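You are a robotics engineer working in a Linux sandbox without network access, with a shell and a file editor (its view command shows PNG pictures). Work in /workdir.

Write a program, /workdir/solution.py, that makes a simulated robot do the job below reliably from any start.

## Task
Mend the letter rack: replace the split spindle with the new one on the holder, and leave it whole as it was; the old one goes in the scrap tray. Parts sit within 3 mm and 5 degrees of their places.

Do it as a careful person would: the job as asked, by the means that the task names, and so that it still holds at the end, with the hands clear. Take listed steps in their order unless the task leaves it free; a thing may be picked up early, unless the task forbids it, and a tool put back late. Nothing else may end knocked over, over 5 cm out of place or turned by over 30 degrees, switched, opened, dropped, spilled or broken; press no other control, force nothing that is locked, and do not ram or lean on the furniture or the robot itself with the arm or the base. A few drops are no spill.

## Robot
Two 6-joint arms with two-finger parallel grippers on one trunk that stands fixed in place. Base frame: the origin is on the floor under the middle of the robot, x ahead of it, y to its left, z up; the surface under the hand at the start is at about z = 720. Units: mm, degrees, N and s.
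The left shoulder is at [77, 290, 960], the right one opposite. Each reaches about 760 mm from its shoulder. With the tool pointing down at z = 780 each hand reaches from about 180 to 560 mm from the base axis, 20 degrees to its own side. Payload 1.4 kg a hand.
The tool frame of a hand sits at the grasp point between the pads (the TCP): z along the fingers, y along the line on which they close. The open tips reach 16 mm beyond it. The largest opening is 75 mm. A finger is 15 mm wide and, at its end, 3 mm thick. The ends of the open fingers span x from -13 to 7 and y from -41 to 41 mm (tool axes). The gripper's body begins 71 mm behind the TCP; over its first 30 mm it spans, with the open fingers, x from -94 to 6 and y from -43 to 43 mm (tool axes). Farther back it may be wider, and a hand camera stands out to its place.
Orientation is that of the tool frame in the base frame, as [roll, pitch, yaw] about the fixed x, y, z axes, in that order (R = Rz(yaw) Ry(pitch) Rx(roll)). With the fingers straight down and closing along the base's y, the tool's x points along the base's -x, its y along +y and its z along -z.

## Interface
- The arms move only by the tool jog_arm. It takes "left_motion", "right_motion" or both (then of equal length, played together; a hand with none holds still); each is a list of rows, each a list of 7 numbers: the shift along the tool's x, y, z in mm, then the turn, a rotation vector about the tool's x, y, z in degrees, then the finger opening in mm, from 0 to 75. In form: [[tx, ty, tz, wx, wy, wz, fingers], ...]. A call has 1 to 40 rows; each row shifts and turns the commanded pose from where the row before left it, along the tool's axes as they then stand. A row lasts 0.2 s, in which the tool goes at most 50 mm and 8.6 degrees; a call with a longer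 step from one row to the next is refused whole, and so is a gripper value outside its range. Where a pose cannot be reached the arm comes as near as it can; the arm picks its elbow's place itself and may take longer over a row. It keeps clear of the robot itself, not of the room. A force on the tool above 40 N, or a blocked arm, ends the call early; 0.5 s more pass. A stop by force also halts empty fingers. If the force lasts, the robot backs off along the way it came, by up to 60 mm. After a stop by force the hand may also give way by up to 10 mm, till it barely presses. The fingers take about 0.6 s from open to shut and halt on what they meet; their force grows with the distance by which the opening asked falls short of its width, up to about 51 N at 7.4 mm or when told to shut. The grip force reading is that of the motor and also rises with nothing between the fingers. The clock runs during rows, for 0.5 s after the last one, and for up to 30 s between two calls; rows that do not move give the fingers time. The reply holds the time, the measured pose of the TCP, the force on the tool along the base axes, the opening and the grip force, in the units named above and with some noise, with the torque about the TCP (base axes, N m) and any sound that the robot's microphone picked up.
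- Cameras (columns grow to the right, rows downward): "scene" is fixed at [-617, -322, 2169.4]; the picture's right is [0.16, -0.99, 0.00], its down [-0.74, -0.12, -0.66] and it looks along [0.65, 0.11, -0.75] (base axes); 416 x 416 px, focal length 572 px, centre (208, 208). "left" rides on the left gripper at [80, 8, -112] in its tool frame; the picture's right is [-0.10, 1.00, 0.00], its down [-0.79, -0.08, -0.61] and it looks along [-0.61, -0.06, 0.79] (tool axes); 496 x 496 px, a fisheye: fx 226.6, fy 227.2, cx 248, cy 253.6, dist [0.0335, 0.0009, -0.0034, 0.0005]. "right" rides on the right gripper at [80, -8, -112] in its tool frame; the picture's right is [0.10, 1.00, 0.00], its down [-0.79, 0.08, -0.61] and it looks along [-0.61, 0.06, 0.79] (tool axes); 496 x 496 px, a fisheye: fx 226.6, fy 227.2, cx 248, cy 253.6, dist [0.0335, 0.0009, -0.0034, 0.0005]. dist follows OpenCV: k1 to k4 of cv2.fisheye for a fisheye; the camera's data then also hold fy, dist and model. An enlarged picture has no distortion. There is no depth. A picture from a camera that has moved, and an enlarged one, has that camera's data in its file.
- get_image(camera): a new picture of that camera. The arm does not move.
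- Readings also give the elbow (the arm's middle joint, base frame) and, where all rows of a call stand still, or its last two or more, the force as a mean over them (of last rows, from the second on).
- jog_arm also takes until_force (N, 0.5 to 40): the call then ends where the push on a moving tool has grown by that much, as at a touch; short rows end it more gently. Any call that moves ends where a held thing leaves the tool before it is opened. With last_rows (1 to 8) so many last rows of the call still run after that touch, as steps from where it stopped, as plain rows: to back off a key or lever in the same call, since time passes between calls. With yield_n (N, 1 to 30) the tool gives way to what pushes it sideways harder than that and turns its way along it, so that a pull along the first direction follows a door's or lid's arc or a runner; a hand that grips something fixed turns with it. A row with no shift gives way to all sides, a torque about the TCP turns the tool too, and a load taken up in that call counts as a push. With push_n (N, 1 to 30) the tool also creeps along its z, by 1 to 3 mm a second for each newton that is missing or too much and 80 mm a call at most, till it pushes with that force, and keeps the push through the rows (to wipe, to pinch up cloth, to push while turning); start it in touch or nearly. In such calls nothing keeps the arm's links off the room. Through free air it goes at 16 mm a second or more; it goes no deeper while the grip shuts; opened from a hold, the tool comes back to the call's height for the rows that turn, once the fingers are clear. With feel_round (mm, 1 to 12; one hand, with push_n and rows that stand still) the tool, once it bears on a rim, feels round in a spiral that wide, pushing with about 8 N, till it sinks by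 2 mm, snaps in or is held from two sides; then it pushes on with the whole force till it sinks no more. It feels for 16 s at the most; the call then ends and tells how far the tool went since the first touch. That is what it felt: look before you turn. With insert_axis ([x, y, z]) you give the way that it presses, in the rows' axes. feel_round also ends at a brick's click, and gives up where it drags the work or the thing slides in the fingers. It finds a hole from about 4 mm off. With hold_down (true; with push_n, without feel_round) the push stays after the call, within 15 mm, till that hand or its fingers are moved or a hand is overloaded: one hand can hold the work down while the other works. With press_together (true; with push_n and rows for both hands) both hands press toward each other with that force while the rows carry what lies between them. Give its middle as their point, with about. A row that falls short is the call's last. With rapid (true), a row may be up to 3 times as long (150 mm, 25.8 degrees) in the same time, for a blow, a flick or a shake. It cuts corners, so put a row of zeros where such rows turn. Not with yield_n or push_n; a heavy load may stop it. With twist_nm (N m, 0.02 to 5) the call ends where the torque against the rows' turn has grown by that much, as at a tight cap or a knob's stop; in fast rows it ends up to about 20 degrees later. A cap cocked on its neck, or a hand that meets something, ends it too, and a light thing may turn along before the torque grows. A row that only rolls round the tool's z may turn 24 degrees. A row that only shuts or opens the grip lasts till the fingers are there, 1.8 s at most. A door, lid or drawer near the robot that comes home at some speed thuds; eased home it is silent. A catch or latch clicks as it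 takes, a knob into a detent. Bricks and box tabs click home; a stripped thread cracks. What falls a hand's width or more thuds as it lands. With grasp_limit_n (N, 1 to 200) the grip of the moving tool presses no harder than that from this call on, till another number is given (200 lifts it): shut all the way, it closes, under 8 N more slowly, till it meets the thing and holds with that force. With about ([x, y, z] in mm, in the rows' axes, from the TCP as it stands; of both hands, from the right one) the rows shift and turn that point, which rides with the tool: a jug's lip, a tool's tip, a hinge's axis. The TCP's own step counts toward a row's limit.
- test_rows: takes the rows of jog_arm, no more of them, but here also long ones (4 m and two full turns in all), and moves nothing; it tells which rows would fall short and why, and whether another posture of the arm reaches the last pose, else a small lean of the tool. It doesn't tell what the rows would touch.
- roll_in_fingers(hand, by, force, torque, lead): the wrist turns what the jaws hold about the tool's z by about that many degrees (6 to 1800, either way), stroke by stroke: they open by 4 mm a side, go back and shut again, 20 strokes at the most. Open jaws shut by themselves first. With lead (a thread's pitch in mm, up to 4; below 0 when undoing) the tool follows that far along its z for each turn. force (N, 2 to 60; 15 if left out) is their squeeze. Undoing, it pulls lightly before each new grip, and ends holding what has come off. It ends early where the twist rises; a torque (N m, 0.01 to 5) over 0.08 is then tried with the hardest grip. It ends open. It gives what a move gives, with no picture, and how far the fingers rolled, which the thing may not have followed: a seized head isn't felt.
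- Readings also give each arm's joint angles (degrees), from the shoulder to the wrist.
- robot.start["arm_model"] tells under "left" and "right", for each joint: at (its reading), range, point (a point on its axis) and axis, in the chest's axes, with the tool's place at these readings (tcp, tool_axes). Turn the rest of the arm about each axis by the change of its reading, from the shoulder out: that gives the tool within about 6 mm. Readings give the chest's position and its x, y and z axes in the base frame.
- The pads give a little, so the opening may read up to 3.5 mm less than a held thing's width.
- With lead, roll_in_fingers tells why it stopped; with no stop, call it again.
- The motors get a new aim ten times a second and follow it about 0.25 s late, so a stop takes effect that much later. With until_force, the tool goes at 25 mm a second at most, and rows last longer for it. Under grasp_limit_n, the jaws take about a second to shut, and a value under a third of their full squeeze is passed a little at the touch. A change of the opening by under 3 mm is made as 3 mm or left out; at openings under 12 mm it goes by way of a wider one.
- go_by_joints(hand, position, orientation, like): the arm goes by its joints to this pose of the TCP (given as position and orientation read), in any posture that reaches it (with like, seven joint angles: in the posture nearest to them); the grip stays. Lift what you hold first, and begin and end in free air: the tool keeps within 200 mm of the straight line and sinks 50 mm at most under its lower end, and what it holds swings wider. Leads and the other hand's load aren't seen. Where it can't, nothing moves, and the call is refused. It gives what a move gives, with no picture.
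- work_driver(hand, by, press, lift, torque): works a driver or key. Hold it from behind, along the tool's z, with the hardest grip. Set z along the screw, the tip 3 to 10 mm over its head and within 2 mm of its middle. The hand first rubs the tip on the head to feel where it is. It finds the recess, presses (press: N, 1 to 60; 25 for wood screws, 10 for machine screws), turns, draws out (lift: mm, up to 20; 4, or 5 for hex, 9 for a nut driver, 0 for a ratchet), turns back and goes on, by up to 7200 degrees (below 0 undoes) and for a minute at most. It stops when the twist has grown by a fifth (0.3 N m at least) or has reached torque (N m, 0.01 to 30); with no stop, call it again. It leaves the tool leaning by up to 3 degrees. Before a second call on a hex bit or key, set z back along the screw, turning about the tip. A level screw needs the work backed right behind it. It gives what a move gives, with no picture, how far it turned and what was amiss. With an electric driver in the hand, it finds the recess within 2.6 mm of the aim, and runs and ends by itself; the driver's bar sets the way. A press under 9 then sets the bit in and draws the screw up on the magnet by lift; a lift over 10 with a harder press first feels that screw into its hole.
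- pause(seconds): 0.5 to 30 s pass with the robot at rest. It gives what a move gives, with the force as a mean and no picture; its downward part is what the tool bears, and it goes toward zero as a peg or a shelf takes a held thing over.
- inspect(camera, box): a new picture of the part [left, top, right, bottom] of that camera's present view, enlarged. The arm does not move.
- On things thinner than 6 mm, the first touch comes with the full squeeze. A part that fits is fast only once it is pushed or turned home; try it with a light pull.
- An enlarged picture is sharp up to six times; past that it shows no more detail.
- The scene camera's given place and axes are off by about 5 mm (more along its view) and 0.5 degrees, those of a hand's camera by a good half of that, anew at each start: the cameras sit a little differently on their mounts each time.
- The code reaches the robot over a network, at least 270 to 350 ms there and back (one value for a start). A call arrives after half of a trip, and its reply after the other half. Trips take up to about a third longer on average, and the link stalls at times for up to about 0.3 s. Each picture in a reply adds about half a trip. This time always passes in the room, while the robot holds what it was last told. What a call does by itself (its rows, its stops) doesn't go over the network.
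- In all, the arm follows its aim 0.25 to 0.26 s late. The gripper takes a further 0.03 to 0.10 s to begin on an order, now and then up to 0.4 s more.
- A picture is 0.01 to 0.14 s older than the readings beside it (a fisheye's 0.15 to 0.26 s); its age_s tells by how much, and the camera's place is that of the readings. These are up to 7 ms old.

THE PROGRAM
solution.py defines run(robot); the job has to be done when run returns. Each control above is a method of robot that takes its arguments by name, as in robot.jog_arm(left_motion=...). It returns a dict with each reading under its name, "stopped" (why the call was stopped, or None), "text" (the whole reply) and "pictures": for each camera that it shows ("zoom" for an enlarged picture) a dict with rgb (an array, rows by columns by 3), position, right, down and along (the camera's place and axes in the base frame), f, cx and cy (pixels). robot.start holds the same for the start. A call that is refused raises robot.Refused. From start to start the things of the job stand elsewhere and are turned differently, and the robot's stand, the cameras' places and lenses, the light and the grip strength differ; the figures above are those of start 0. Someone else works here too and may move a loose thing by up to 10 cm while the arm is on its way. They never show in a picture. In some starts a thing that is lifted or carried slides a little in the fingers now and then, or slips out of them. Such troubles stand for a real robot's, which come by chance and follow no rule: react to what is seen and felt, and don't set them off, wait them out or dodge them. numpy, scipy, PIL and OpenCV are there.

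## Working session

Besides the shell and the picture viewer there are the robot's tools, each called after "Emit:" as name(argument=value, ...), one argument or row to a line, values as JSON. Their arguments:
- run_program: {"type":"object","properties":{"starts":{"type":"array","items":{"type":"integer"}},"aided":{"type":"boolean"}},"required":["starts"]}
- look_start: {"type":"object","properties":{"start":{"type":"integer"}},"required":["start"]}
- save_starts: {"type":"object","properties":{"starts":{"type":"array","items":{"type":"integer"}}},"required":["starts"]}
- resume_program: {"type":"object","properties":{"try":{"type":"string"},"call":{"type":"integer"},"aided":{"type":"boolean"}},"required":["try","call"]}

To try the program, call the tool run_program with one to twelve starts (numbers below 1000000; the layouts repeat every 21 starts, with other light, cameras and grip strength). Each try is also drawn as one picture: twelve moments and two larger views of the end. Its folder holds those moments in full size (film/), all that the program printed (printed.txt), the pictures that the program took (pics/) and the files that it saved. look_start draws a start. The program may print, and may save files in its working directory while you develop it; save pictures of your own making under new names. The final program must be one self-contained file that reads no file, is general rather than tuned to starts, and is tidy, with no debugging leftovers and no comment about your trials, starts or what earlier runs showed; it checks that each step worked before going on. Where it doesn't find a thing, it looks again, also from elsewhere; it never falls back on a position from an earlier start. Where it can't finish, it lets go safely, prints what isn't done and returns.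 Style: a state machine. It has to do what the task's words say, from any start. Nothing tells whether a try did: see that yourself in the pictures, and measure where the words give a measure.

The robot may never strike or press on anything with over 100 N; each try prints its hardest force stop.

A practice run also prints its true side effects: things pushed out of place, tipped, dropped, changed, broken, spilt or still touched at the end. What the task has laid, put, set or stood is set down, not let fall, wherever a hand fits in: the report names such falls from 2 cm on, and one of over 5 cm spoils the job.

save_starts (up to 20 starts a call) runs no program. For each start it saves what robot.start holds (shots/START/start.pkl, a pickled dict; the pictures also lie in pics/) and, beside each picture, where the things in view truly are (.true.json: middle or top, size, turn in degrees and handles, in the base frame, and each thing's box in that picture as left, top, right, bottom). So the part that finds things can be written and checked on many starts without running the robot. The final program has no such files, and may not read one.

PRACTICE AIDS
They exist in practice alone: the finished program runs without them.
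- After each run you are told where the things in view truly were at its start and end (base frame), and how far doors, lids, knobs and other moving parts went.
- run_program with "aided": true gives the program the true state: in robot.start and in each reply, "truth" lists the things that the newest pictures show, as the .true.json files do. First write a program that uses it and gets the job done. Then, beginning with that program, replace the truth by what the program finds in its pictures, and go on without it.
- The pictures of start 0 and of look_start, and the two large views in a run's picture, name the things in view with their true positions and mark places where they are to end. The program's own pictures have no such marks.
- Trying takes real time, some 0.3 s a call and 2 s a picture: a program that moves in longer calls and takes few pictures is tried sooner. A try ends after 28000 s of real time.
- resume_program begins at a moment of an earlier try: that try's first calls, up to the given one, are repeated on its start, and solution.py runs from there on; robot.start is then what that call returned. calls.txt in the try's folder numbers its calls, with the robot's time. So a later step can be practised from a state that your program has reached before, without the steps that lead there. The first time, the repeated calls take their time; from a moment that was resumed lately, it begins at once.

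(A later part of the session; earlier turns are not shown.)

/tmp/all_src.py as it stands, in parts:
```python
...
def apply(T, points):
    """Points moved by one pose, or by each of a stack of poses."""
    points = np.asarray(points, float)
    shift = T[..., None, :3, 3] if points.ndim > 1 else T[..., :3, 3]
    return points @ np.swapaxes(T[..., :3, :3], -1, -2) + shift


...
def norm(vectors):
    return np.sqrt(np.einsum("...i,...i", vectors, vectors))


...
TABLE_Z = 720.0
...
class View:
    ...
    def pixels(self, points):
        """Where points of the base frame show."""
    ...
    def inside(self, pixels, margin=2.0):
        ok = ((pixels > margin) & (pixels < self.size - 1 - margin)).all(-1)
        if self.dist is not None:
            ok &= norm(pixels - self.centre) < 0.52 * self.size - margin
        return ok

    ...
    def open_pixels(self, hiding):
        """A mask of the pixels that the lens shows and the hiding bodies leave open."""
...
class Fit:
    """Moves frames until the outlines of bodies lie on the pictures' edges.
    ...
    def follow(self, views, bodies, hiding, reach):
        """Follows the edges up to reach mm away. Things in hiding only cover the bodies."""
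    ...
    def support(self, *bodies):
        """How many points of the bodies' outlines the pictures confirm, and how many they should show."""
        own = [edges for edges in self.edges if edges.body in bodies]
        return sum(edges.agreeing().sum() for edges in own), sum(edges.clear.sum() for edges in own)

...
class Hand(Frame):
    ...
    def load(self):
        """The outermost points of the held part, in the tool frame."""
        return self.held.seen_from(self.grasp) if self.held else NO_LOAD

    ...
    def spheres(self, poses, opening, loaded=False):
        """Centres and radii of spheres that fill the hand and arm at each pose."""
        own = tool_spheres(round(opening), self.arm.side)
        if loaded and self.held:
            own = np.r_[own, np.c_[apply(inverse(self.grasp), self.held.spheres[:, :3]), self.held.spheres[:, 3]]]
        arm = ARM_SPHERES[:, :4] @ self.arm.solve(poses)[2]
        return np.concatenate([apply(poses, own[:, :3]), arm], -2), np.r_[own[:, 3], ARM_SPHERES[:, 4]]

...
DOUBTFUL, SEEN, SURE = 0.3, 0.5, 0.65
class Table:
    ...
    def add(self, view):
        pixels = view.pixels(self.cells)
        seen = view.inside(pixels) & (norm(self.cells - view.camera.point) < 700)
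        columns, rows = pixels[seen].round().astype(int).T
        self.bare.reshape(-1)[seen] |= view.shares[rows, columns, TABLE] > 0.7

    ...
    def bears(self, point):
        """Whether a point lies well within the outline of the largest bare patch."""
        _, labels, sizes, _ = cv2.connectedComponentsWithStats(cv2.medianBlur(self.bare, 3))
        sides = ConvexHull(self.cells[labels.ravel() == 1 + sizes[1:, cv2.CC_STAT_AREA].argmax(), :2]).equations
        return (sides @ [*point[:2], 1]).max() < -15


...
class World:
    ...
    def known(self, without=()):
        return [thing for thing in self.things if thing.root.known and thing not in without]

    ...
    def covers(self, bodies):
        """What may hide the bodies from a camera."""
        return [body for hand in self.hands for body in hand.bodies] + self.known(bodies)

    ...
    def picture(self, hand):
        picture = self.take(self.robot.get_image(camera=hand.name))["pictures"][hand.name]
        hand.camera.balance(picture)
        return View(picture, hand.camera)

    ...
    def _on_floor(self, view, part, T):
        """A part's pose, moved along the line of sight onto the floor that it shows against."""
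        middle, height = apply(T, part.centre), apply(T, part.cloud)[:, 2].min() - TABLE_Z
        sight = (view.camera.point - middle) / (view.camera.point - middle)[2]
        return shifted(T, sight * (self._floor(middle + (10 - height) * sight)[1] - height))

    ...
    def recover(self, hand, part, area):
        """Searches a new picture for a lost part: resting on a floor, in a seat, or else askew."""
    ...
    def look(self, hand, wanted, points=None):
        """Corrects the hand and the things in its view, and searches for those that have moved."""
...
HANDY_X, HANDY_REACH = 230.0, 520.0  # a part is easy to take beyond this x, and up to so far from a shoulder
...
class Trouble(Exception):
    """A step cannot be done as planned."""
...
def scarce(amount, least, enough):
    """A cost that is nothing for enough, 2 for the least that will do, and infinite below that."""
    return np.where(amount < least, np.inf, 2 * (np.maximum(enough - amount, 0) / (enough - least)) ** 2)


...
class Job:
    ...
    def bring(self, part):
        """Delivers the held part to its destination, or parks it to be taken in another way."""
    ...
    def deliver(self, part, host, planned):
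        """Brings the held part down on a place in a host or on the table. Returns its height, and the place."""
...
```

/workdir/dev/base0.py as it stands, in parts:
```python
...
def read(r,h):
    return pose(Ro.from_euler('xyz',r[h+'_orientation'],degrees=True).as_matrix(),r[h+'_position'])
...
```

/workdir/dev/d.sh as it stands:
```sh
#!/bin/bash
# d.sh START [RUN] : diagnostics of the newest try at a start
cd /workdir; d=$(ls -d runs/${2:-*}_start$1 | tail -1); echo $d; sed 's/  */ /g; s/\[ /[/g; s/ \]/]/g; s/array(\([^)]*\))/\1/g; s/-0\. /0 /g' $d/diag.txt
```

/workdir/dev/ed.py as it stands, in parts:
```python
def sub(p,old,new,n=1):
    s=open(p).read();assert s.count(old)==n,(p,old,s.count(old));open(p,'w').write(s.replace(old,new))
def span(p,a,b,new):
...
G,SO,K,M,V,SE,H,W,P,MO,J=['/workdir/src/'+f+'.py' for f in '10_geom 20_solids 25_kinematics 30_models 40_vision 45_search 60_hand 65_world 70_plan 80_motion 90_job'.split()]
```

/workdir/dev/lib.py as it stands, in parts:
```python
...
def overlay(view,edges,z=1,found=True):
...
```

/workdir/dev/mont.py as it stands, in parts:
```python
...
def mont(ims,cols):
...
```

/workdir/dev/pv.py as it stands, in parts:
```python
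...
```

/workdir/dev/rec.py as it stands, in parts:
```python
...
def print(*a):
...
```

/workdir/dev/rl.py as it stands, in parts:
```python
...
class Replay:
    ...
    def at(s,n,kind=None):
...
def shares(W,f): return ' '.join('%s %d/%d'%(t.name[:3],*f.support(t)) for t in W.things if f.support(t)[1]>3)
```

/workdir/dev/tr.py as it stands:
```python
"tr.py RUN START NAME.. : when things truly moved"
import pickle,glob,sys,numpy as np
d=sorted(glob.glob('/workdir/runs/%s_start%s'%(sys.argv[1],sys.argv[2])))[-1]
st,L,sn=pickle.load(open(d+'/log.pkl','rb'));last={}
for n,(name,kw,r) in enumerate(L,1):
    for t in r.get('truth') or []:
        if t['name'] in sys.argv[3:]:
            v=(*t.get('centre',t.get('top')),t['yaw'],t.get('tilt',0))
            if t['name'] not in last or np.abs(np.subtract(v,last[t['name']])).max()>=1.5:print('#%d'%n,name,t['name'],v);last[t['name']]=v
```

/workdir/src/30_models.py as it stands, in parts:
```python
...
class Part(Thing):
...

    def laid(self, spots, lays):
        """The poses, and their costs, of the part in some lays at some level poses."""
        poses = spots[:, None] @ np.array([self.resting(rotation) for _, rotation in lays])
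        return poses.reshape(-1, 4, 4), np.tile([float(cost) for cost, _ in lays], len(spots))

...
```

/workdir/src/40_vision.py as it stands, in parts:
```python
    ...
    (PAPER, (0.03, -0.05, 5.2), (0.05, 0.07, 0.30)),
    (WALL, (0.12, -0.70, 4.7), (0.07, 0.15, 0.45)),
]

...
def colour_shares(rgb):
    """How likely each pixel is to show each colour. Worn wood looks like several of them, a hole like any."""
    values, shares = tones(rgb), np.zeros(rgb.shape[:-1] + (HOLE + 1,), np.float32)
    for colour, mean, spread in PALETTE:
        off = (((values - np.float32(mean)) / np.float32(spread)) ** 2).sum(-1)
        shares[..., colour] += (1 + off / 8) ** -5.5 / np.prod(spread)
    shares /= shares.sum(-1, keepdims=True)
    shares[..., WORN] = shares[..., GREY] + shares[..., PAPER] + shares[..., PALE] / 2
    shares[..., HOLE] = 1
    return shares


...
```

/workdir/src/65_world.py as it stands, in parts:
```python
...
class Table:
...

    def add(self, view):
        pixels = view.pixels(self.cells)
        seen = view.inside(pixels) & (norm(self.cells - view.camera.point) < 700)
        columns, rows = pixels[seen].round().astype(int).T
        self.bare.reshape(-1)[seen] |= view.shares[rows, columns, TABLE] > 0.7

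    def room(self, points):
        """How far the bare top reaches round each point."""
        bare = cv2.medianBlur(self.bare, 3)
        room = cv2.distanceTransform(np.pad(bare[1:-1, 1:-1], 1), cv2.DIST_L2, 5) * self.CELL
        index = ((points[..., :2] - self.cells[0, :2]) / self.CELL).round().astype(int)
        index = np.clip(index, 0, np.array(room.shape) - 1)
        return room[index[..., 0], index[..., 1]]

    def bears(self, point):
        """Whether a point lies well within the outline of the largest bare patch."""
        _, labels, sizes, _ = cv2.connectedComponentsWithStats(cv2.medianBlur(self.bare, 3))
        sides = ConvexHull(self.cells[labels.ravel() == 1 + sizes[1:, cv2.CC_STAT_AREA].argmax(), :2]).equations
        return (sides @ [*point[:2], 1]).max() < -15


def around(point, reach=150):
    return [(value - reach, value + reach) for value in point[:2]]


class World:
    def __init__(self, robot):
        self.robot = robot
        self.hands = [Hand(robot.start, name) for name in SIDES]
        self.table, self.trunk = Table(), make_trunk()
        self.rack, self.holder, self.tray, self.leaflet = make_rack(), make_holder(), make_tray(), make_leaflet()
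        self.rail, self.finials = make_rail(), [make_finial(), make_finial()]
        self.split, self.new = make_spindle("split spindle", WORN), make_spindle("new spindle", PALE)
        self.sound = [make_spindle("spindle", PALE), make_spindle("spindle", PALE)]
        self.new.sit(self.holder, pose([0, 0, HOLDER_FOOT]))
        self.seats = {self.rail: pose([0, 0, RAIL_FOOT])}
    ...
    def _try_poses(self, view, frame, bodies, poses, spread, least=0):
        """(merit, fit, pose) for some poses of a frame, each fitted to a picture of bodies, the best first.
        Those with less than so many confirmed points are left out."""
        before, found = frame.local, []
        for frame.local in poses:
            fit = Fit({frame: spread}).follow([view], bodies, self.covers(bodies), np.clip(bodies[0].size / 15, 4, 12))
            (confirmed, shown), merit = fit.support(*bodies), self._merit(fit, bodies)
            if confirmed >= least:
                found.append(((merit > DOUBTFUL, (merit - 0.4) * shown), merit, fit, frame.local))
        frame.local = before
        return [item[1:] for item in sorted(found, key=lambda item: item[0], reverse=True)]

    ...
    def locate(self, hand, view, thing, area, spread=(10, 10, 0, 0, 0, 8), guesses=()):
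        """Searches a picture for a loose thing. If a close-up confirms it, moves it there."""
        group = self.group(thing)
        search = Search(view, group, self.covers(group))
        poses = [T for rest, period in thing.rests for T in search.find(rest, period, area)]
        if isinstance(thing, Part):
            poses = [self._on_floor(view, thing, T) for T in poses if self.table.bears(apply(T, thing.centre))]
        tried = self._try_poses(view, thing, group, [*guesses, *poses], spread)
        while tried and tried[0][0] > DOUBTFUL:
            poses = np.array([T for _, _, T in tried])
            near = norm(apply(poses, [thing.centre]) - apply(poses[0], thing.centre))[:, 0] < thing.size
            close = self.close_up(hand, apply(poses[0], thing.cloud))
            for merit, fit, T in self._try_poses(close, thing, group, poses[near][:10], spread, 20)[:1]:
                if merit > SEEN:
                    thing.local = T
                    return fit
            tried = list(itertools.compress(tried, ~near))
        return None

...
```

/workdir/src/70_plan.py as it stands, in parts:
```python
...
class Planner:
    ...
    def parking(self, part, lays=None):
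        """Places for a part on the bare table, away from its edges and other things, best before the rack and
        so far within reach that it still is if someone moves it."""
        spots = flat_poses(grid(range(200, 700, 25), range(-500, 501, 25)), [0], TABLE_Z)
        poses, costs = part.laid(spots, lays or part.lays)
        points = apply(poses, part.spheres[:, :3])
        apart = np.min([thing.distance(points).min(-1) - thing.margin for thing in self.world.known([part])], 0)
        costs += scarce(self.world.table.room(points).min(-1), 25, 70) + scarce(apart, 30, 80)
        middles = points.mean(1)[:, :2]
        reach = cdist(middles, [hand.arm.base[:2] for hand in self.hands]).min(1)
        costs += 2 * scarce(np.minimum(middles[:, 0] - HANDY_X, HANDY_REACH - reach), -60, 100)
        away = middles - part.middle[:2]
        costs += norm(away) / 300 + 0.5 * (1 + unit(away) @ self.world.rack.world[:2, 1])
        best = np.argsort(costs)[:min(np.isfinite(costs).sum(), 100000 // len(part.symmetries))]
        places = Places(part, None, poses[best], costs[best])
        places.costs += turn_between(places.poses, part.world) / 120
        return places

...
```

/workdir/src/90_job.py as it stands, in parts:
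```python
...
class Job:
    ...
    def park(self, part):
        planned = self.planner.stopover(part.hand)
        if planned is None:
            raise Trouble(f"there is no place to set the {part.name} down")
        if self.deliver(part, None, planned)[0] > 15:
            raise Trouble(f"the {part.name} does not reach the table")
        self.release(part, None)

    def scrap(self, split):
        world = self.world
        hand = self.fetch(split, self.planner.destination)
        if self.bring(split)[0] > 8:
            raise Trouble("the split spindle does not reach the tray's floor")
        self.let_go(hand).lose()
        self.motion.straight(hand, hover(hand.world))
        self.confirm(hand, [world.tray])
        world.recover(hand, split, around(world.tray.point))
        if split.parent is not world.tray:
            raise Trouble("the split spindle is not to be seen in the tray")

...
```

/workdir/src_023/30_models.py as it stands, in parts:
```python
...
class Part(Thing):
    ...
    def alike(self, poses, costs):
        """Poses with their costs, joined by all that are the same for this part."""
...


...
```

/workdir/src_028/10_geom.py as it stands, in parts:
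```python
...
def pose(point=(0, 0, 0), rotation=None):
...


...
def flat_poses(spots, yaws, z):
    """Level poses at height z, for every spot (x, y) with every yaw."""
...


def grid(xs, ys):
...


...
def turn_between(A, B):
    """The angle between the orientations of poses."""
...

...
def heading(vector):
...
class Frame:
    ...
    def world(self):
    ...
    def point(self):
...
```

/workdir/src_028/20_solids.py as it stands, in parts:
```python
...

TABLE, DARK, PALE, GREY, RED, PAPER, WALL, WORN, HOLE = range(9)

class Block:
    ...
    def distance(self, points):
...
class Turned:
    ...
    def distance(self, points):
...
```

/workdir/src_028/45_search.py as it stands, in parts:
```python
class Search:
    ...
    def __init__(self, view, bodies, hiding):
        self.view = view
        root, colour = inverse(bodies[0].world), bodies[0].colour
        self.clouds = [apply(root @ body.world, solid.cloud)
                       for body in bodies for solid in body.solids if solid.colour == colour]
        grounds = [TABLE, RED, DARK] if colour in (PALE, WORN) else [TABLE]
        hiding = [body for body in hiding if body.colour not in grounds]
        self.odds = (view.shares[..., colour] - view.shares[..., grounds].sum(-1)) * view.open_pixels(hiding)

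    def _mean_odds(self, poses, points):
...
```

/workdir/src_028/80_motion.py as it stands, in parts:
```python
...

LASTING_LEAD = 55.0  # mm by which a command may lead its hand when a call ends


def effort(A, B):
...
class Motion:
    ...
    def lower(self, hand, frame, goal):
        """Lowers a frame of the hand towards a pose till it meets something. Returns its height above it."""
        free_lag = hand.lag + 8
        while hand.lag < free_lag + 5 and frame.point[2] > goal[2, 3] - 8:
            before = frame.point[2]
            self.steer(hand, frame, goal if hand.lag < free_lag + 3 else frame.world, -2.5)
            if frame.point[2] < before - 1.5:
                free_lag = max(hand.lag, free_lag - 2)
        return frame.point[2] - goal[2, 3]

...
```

View /workdir/view/a.png

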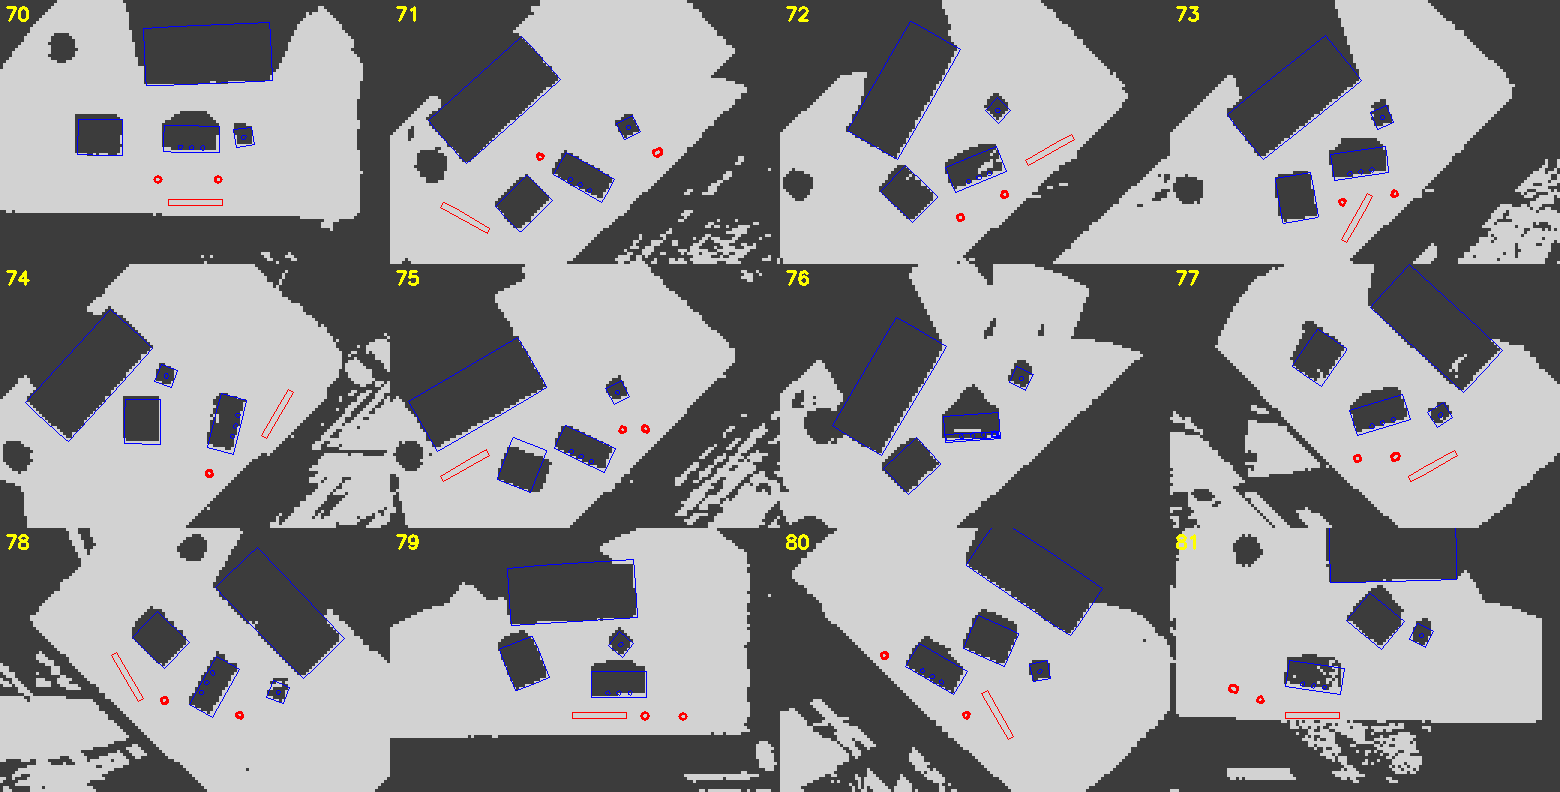

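```bash
cd /workdir/dev; cat > t_roll.py <<'E'
import glob,re,pickle,numpy as np
for d in sorted(glob.glob('/workdir/runs/02[3-9]*_start*')):
    t=open(d+'/diag.txt').read().split('\n')
    for k,l in enumerate(t):
        if 'finial slipped out' in l:
            n=int(re.findall(r'#(\d+)','\n'.join(t[:k]))[-1]);nat=any('left the tool' in x for x in t[k-2:k]);inj=[x for x in t[k-3:k] if 'injected' in x]
            st,L,*_=pickle.load(open(d+'/log.pkl','rb'))
            if inj:p=np.array(re.findall(r'-?\d+\.',inj[0])[:3],float)
            else:
                kw=L[n-1][1];h='left' if 'left_motion' in kw else 'right';p=np.array(L[n-1][2][h+'_position'])
            rec=[x for x in t[k:] if ' recover finial' in x and 'in rack' in x][:1]
            q=np.array(re.findall(r'-?\d+\.\d*',rec[0])[:3],float) if rec else np.full(3,np.nan)
            print(d[14:],'nat' if nat else 'inj',p.round(),'rolled %.0f'%np.linalg.norm((q-p)[:2]),q[2])
E
python3 t_roll.py; cd ..; for s in 75 77 80; do bash dev/d.sh $s 029 | grep -B7 -A5 "not to be seen in the tray" | cut -c1-200 | grep -v "lower\|settle"; bash dev/d.sh $s 029 | grep "locate . tray"; done
```

```text
023_start16 nat [ 439. -325.  777.] rolled nan nan
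024_start0 inj [ 259. -112.  863.] rolled nan nan
024_start12 inj [ 457. -122.  855.] rolled nan nan
024_start15 inj [ 373. -153.  848.] rolled nan nan
024_start28 inj [502. -40. 833.] rolled nan nan
024_start30 inj [254.  60. 856.] rolled nan nan
025_start13 nat [327. -71. 798.] rolled 100 730.1
025_start28 inj [391. 131. 858.] rolled 11 732.8
025_start8 inj [411. 166. 948.] rolled 29 730.1
026_start35 inj [ 377. -172.  846.] rolled 6 732.8
026_start36 inj [569. -78. 846.] rolled 21 823.0
026_start36 inj [430.  79. 856.] rolled 16 732.8
026_start37 inj [ 463. -322.  853.] rolled 13 730.1
026_start38 inj [380.  33. 857.] rolled 6 732.8
026_start40 inj [533.  25. 837.] rolled 21 823.0
026_start43 nat [ 544. -162.  835.] rolled nan nan
027_start47 nat [434. 116. 782.] rolled 78 730.6
027_start56 nat [422.  47. 878.] rolled 119 730.1
028_start68 nat [434. 114. 780.] rolled 152 730.1
029_start70 inj [398. -68. 852.] rolled 17 730.1
029_start71 nat [ 449. -170.  761.] rolled 81 730.1
029_start74 inj [ 543. -158.  832.] rolled 13 823.0
029_start75 inj [ 456. -200.  853.] rolled 5 732.8
029_start76 inj [433.  54. 854.] rolled 29 823.0
029_start76 nat [273.  70. 793.] rolled nan nan
029_start77 inj [ 405. -147.  812.] rolled 65 730.1
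029_start78 inj [ 378. -152.  816.] rolled 182 730.9
029_start79 inj [466. -78. 863.] rolled 40 823.0
029_start80 inj [467.  81. 853.] rolled 3 823.0
029_start81 inj [497. 235. 845.] rolled 15 823.0
029_start81 nat [450. 433. 798.] rolled 16 730.1
 #291 look rz d[0.3 -0.2 -3.5] e[0.5 0.6 -0.6 0.8 1.3 -4.2] rac0.6 tra0.8 rai1.0(3) spl0.9 spi0.8 spi0.6 held 253/285 grip [0. -0.1 -0.] [-0.2 -0.2 0.3]
 #308 look r d[0.8 -1.1 -1.7] e[0.3 0.7 -0.6 0.8 1.3 -4.2] rac0.8 tra0.7 rai0.9 spi0.6
 #310 locate r split spindle None
 #311 locate r split spindle None
 #311 recover split spindle False 1s
 trouble: the split spindle is not to be seen in the tray
SEEK split spindle
 #315 travel r t30 az0 q6 -5 room22 [300. -320. 1060.] off [1.7 1.8 -0.6]
 #316 travel l t0 az0 q6 -9 room26 [343. 196. 908.] off [-1.5 0.4 3.6]
 #318 look l d[0.7 2.1 3.1] e[-0.2 -0.2 -0.7 1.7 -1. -4.5] rac0.4 tra0.9 rai0.9 spi0.4 spi0.5
 #320 locate l split spindle ('0.86', 204, [340.2, 185.7, 731.9], 129, 90)
 #10 locate l tray ('0.73', 139, [307.2, 194.4, 720.], 69, 0)
 #232 locate l tray ('0.82', 259, [330.2, 210.7, 720.], 159, 0)
 #262 locate r tray ('0.75', 363, [310.2, 199. , 720.], 69, 0)
 #242 look lz d[0.7 0.7 -0.7] e[1.4 0.3 -0.8 1.6 3.9 -0.6] rac0.9 tra0.5 fin0.8 spl0.9 held 262/283 grip [-0.4 0.5 0.4] [0.5 0.2 -0.9]
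 #258 look l d[-0.2 1.5 0.1] e[1.3 0.3 -0.7 1.7 4.1 -0.7] rac0.8 tra0.8 rai0.6 fin0.6
 #259 locate l split spindle None
 #259 locate l split spindle None
 #259 recover split spindle False 0s
 trouble: the split spindle is not to be seen in the tray
SEEK split spindle
 #263 travel l t30 az0 q6 -5 room22 [300. 320. 1060.] off [3.8 -0.8 1.8]
 #264 travel r t0 az0 q6 -44 room21 [337. -55. 909.] off [-0.2 -1.4 3.1]
 #266 look r d[1.4 -2.5 0.2] e[-1.2 0.4 -0.1 1.9 -1.3 1.7] rac0.9 hol0.8 tra0.9 rai0.8 fin0.6 fin0.5 spi0.9 spi0.8
 #267 locate r split spindle None
 #10 locate l tray ('0.76', 273, [688.7, 149.5, 720.], 145, 0)
 #254 look rz d[-0.5 -0.7 -1.9] e[0.3 0.8 -1.3 1.3 0.5 -0.8] rac0.9 hol0.9 tra0.8 rai0.7 spl0.8 spi0.5 held 214/277 grip [-0.4 0.4 -0.] [0.2 -0.3 -0.3]
 #272 look r d[0.5 -1.1 -1.1] e[0.2 0.9 -1.3 1.2 0.5 -0.9] rac0.5 hol0.8 tra0.7 new0.6 rai0.8
 #274 locate r split spindle None
 #276 locate r split spindle None
 #276 recover split spindle False 1s
 trouble: the split spindle is not to be seen in the tray
SEEK split spindle
 #280 travel r t30 az30 q6 -9 room17 [539. -119. 964.] off [-0.1 1. -4.5]
 #282 look r d[-2. -0.1 0.6] e[0.2 0.7 -1.2 1.6 0.3 -0.9] rac0.8 hol0.9 tra0.8 rai0.7 fin0.5 spi0.6 spi0.6
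 #285 locate r split spindle ('0.84', 188, [654.7, -104.2, 730.9], 142, 90)
 #285 recover split spindle ([621.2, -78.5, 731.5], 'in rack', [129.9, 213. , 11.5], 'lean 90', '', 'tray') 1s
 #10 locate l tray ('0.58', 187, [624.3, -52.1, 720.], 67, 0)
```

```bash
cd /workdir/dev; cat > t_cls.py <<'E'
"t_cls.py RUN START:N .. : crop round the tray, classes, overlay"
from rl import *
ims=[];COL=np.array([(160,160,0),(20,50,130),(0,220,240),(120,120,120),(0,0,255),(255,255,255),(0,140,0)],np.float32)
for a in sys.argv[2:]:
    st,n=map(int,a.split(':'));R=Replay(st,sys.argv[1]);W=R.W;args=R.at(n);h=args[0];v=W.picture(h)
    f=Fit({W.tray:(5,5,0,0,0,5)}).follow([v],[W.tray],W.covers([W.tray]),5);print(a,f.support(W.tray))
    px=v.pixels(apply(W.tray.world,W.tray.cloud));c=((px.min(0)+px.max(0))/2).astype(int);r=int(np.ptp(px,axis=0).max()/2+8)
    cut=lambda im,k=1:cv2.resize(im[max(c[1]-r,0)*k:(c[1]+r)*k,max(c[0]-r,0)*k:(c[0]+r)*k],(400,400),interpolation=cv2.INTER_AREA)
    ims+=[cut(overlay(v,f.edges,3),3),cut(np.uint8(v.shares[...,:7]@COL))]
cv2.imwrite('/workdir/view/a.png',mont(ims,4))
E
python3 t_cls.py 029 75:309 80:273 77:259 75:230; SRC=src_028 python3 t_cls.py 029 75:309 80:273 77:259 75:230; cp ../view/a.png ../view/b.png;  python3 t_cls.py 029 75:309 80:273 77:259 75:230 >/dev/null
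```

```text
75:309 (np.int64(87), np.int64(131))
80:273 (np.int64(103), np.int64(129))
77:259 (np.int64(87), np.int64(108))
75:230 (np.int64(16), np.int64(49))
75:309 (np.int64(86), np.int64(131))
80:273 (np.int64(103), np.int64(129))
77:259 (np.int64(91), np.int64(108))
75:230 (np.int64(18), np.int64(48))
```

View /workdir/view/a.png

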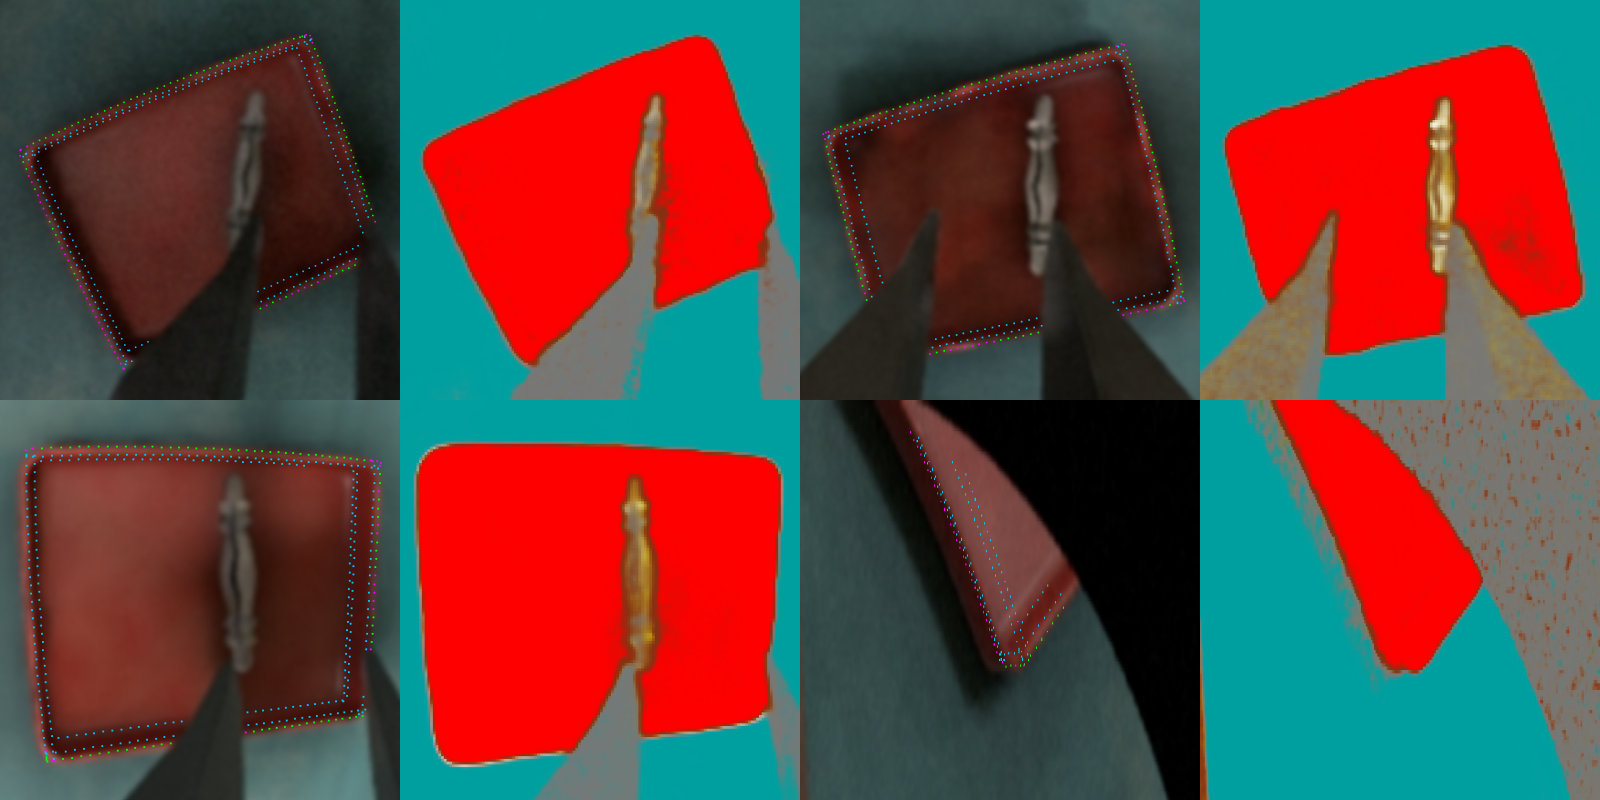

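```bash
cd /workdir/dev; python3 - <<'E'
from ed import *
sub(SO,"TABLE, DARK, PALE, GREY, RED, PAPER, WALL, WORN, HOLE = range(9)","TABLE, DARK, PALE, GREY, RED, PAPER, OTHER, WORN, HOLE = range(9)")
sub(V,"    (WALL, (0.12, -0.70, 4.7), (0.07, 0.15, 0.45)),\n","    (OTHER, (0.12, -0.70, 4.7), (0.07, 0.15, 0.45)),\n    (OTHER, (-0.30, -0.55, 4.4), (0.15, 0.20, 0.60)),\n")
sub(V,"shares[..., PALE] / 2\n","shares[..., PALE] / 2 + shares[..., DARK] / 4\n")
sub(SE,'''        hiding = [body for body in hiding if body.colour not in grounds]
        self.odds = (view.shares[..., colour] - view.shares[..., grounds].sum(-1)) * view.open_pixels(hiding)
''','''        ground = view.shares[..., grounds].sum(-1)
        if colour == WORN:
            ground -= view.shares[..., DARK] * view.open_pixels([body for body in hiding if body.colour == DARK])
        hiding = [body for body in hiding if body.colour not in grounds]
        self.odds = (view.shares[..., colour] - ground) * view.open_pixels(hiding)
''')
span(W,"    def add(self, view):","def around",'''    def add(self, view):
        """Marks the cells that a picture shows bare, from near and not too low."""
        pixels, sights = view.pixels(self.cells), view.camera.point - self.cells
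        seen = view.inside(pixels) & (norm(sights) < np.minimum(700, 3.5 * sights[:, 2]))
        columns, rows = pixels[seen].round().astype(int).T
        self.bare.reshape(-1)[seen] |= view.shares[rows, columns, TABLE] > 0.7

    def strike(self, point):
        """Takes the cells round a point off the map."""
        self.bare.reshape(-1)[norm((self.cells - point)[:, :2]) < 100] = 0

    def _top(self):
        """The largest bare patch."""
        _, labels, sizes, _ = cv2.connectedComponentsWithStats(cv2.medianBlur(self.bare, 3), connectivity=4)
        return np.uint8(labels == 1 + sizes[1:, cv2.CC_STAT_AREA].argmax())

    def room(self, points):
        """How far the bare top reaches round each point."""
        room = cv2.distanceTransform(np.pad(self._top()[1:-1, 1:-1], 1), cv2.DIST_L2, 5) * self.CELL
        index = ((points[..., :2] - self.cells[0, :2]) / self.CELL).round().astype(int)
        index = np.clip(index, 0, np.array(room.shape) - 1)
        return room[index[..., 0], index[..., 1]]

    def inland(self, points):
        """How far each point lies within the outline of the top."""
        sides = ConvexHull(self.cells[self._top().ravel() > 0, :2]).equations
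        return -(points[..., :2] @ sides[:, :2].T + sides[:, 2]).max(-1)

    def unexplained(self, things):
        """The cells within the outline that are neither bare nor by one of some things."""
        cells = self.cells[(self._top().ravel() == 0) & (self.inland(self.cells) > 30)]
        return cells[np.min([thing.distance(cells) for thing in things], 0) > 60]


''')
sub(W,"if self.table.bears(apply(T, thing.centre))]","if self.table.inland(apply(T, thing.centre)) > 15]")
sub(W,'''            poses = [self._on_floor(view, thing, T) for T in poses if self.table.inland(apply(T, thing.centre)) > 15]
''','''            poses = [self._on_floor(view, thing, thing.alike(T)) for T in poses
                     if self.table.inland(apply(T, thing.centre)) > 15]
''')
sub(M,'''    def laid(self, spots, lays):''','''    def alike(self, T):
        """Of the poses that look like a pose, the one turned least from how the part was last."""
        poses = T @ self.symmetries
        return poses[turn_between(poses, self.world).argmin()]

    def laid(self, spots, lays):''')
sub(W,'''        Those with less than so many confirmed points are left out."""''','''        Staying counts for a pose. Those with less than so many confirmed points are left out."""''')
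sub(W,'''            if confirmed >= least:
                found.append(((merit > DOUBTFUL, (merit - 0.4) * shown), merit, fit, frame.local))
''','''            stays = max(norm((frame.local - before)[:3, 3]), turn_between(frame.local, before)) < 8
            if confirmed >= least:
                found.append(((merit > DOUBTFUL, (merit + 0.15 * stays - 0.4) * shown), merit, fit, frame.local))
''')
span(P,'''        """Places for a part on the bare table''',"        away = middles",'''        """Places for a part on the bare table, away from other things, best before the rack, so far within
        reach that it still is if someone moves it, and so far from the edges that it cannot roll off if it slips."""
        table, things = self.world.table, self.world.known([part])
        spots = flat_poses(grid(range(200, 700, 25), range(-500, 501, 25)), [0], TABLE_Z)
        poses, costs = part.laid(spots, lays or part.lays)
        points = apply(poses, part.spheres[:, :3])
        apart = np.min([thing.distance(points).min(-1) - thing.margin for thing in things], 0)
        costs += scarce(table.room(points).min(-1), 25, 70) + scarce(apart, 30, 80)
        middles = points.mean(1)[:, :2]
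        costs += scarce(table.inland(middles), 25, 200) * (0.5 if part is self.world.rail else 2.5)
        costs += scarce(cdist(middles, table.unexplained(things)[:, :2]).min(1, initial=200), 30, 200)
        reach = cdist(middles, [hand.arm.base[:2] for hand in self.hands]).min(1)
        costs += 2 * scarce(np.minimum(middles[:, 0] - HANDY_X, HANDY_REACH - reach), -60, 100)
''')
sub(MO,"LASTING_LEAD = 55.0  # mm by which a command may lead its hand when a call ends\n","LASTING_LEAD = 55.0  # mm by which a command may lead its hand when a call ends\nOVERSHOOT = 12.0  # mm by which a hand goes on below its goal while it meets nothing\n")
sub(MO,"frame.point[2] > goal[2, 3] - 8:","frame.point[2] > goal[2, 3] - OVERSHOOT:")
sub(J,'''        if self.deliver(part, None, planned)[0] > 15:
            raise Trouble(f"the {part.name} does not reach the table")
''','''        if not -OVERSHOOT < self.deliver(part, None, planned)[0] < 15:
            self.world.table.strike(part.middle)
            raise Trouble(f"the {part.name} does not come to rest on the table")
''')
sub(J,'''        if self.bring(split)[0] > 8:
            raise Trouble("the split spindle does not reach the tray's floor")''','''        if not -OVERSHOOT < self.bring(split)[0] < 10:
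            raise Trouble("the split spindle does not come to rest in the tray")''')
sub('t_cls.py',"(0,140,0)]","(0,140,0)]")
E
grep -n "WALL\|bears" ../src/*.py; sed -n '/^class Body/,$p' ../src/20_solids.py; grep -n -A6 "def turn_between" ../src/10_geom.py
cat > t_a.py <<'E'
from rl import *
for st,n in ((75,309),(80,273),(77,259)):
    R=Replay(st,'029');W=R.W;h,p,area=R.at(n,'recover');print(st,W.recover(h,p,area),p.middle,p.parent and p.parent.name)
R=Replay(75,'029');W=R.W;h,wanted,pts=R.at(230,'look');f=W.look(h,wanted,pts);print(shares(W,f),W.tray.point,heading(W.tray.world[:3,0]))
R=Replay(71,'029');W=R.W;h,wanted,pts=R.at(329,'look');print(heading(W.rail.world[:3,0]));f=W.look(h,wanted,pts);print(shares(W,f),W.rail.point,heading(W.rail.world[:3,0]))
E
python3 t_a.py; python3 tr.py 029 71 "top rail" | sed -n '1,14p'
```

```text
class Body(Frame):
    """A rigid thing made of solids."""

    def __init__(self, name, solids, local=None, parent=None):
        super().__init__(local, parent)
        self.name = name
        self.solids = solids
        self.colour = solids[0].colour
        self.cloud = np.concatenate([solid.cloud for solid in solids])
        self.box = np.array([self.cloud.min(0), self.cloud.max(0)])
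        self.centre, self.size = self.box.mean(0), norm(self.box[1] - self.box[0])

    @property
    def middle(self):
        return apply(self.world, self.centre)

    def distance(self, points):
        points = apply(inverse(self.world), points)
        return np.min([solid.distance(points) for solid in self.solids], axis=0)


78:def turn_between(A, B):
79-    """The angle between the orientations of poses."""
80-    return np.degrees(np.arccos(np.clip(((A[..., :3, :3] * B[..., :3, :3]).sum((-1, -2)) - 1) / 2, -1, 1)))
81-
82-
83-def between(A, B, part):
84-    """The pose that lies some part of the way from A to B."""
75 True [313.4 219.8 731.5] tray
80 True [621.47 -77.72 731.5 ] tray
77 True [701.77 150.8  731.5 ] tray
tra 308/493 rai 488/514 [309.6  202.02 720.  ] 68.92931989308514
-119.570179075777
tra 54/70 rai 201/219 [236.78 433.07 719.91] -120.20524736678578
#1 jog_arm top rail (383.0, 19.0, 804.0, -119.0, 0)
#173 jog_arm top rail (382.0, 21.0, 804.0, -119.0, 0)
#175 jog_arm top rail (382.0, 21.0, 810.0, -119.0, 0)
#176 jog_arm top rail (383.0, 20.0, 813.0, -119.0, 0)
#177 jog_arm top rail (382.0, 21.0, 816.0, -119.0, 0)
#178 jog_arm top rail (383.0, 20.0, 820.0, -119.0, 0)
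#179 jog_arm top rail (383.0, 20.0, 822.0, -119.0, 0)
#180 jog_arm top rail (383.0, 20.0, 827.0, -119.0, 0)
#181 jog_arm top rail (382.0, 21.0, 830.0, -119.0, 0)
#182 jog_arm top rail (382.0, 21.0, 833.0, -119.0, 0)
#183 jog_arm top rail (382.0, 21.0, 838.0, -119.0, 0)
#186 jog_arm top rail (380.0, 22.0, 857.0, -119.0, 0)
#187 jog_arm top rail (274.0, 400.0, 862.0, -120.0, 1)
#189 jog_arm top rail (272.0, 402.0, 761.0, -120.0, 1)
```

```bash
cd /workdir; ls; ls dev src; wc -l src/*.py
```

```text
__pycache__
dev
pics
runs
shots
solution.py
src
src_023
src_025
src_026
src_028
src_prev
start0
view
dev:
base0.py
colstat.py
d.sh
e1.py
e2.py
e3.py
e4.py
e5.py
e6.py
e7.py
ed.py
f1.py
f2.py
f3.py
f4.py
judge.py
kin0.py
last.sh
layouts.py
lib.py
lk.py
mk.sh
mm.py
mont.py
only_survey.py
plot.py
pv.py
rec.py
rl.py
s.sh
shapefit.py
t_44.py
t_67.py
t_67b.py
t_68.py
t_74.py
t_a.py
t_bcmp.py
t_beam.py
t_bench.py
t_blk.py
t_block.py
t_block2.py
t_block3.py
t_c.py
t_cast.py
t_cast2.py
t_cls.py
t_conf.py
t_fall.py
t_fr.py
t_hem.py
t_hold.py
t_hold2.py
t_hole.py
t_ik.py
t_lay.py
t_lead.py
t_leaf.py
t_looks.py
t_maps.py
t_nom.py
t_park.py
t_plan.py
t_rail.py
t_rail_all.py
t_rconv.py
t_roll.py
t_rsh.py
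t_rv.py
t_search.py
t_slips.py
t_split.py
t_survey.py
t_why.py
t_why2.py
tab.py
tr.py
x_block.py
x_drop.py
xp.py

src:
10_geom.py
20_solids.py
25_kinematics.py
30_models.py
40_vision.py
45_search.py
60_hand.py
65_world.py
70_plan.py
80_motion.py
90_job.py
   135 src/10_geom.py
   134 src/20_solids.py
    90 src/25_kinematics.py
   230 src/30_models.py
   289 src/40_vision.py
    79 src/45_search.py
   117 src/60_hand.py
   316 src/65_world.py
   286 src/70_plan.py
   154 src/80_motion.py
   369 src/90_job.py
  2199 total
```

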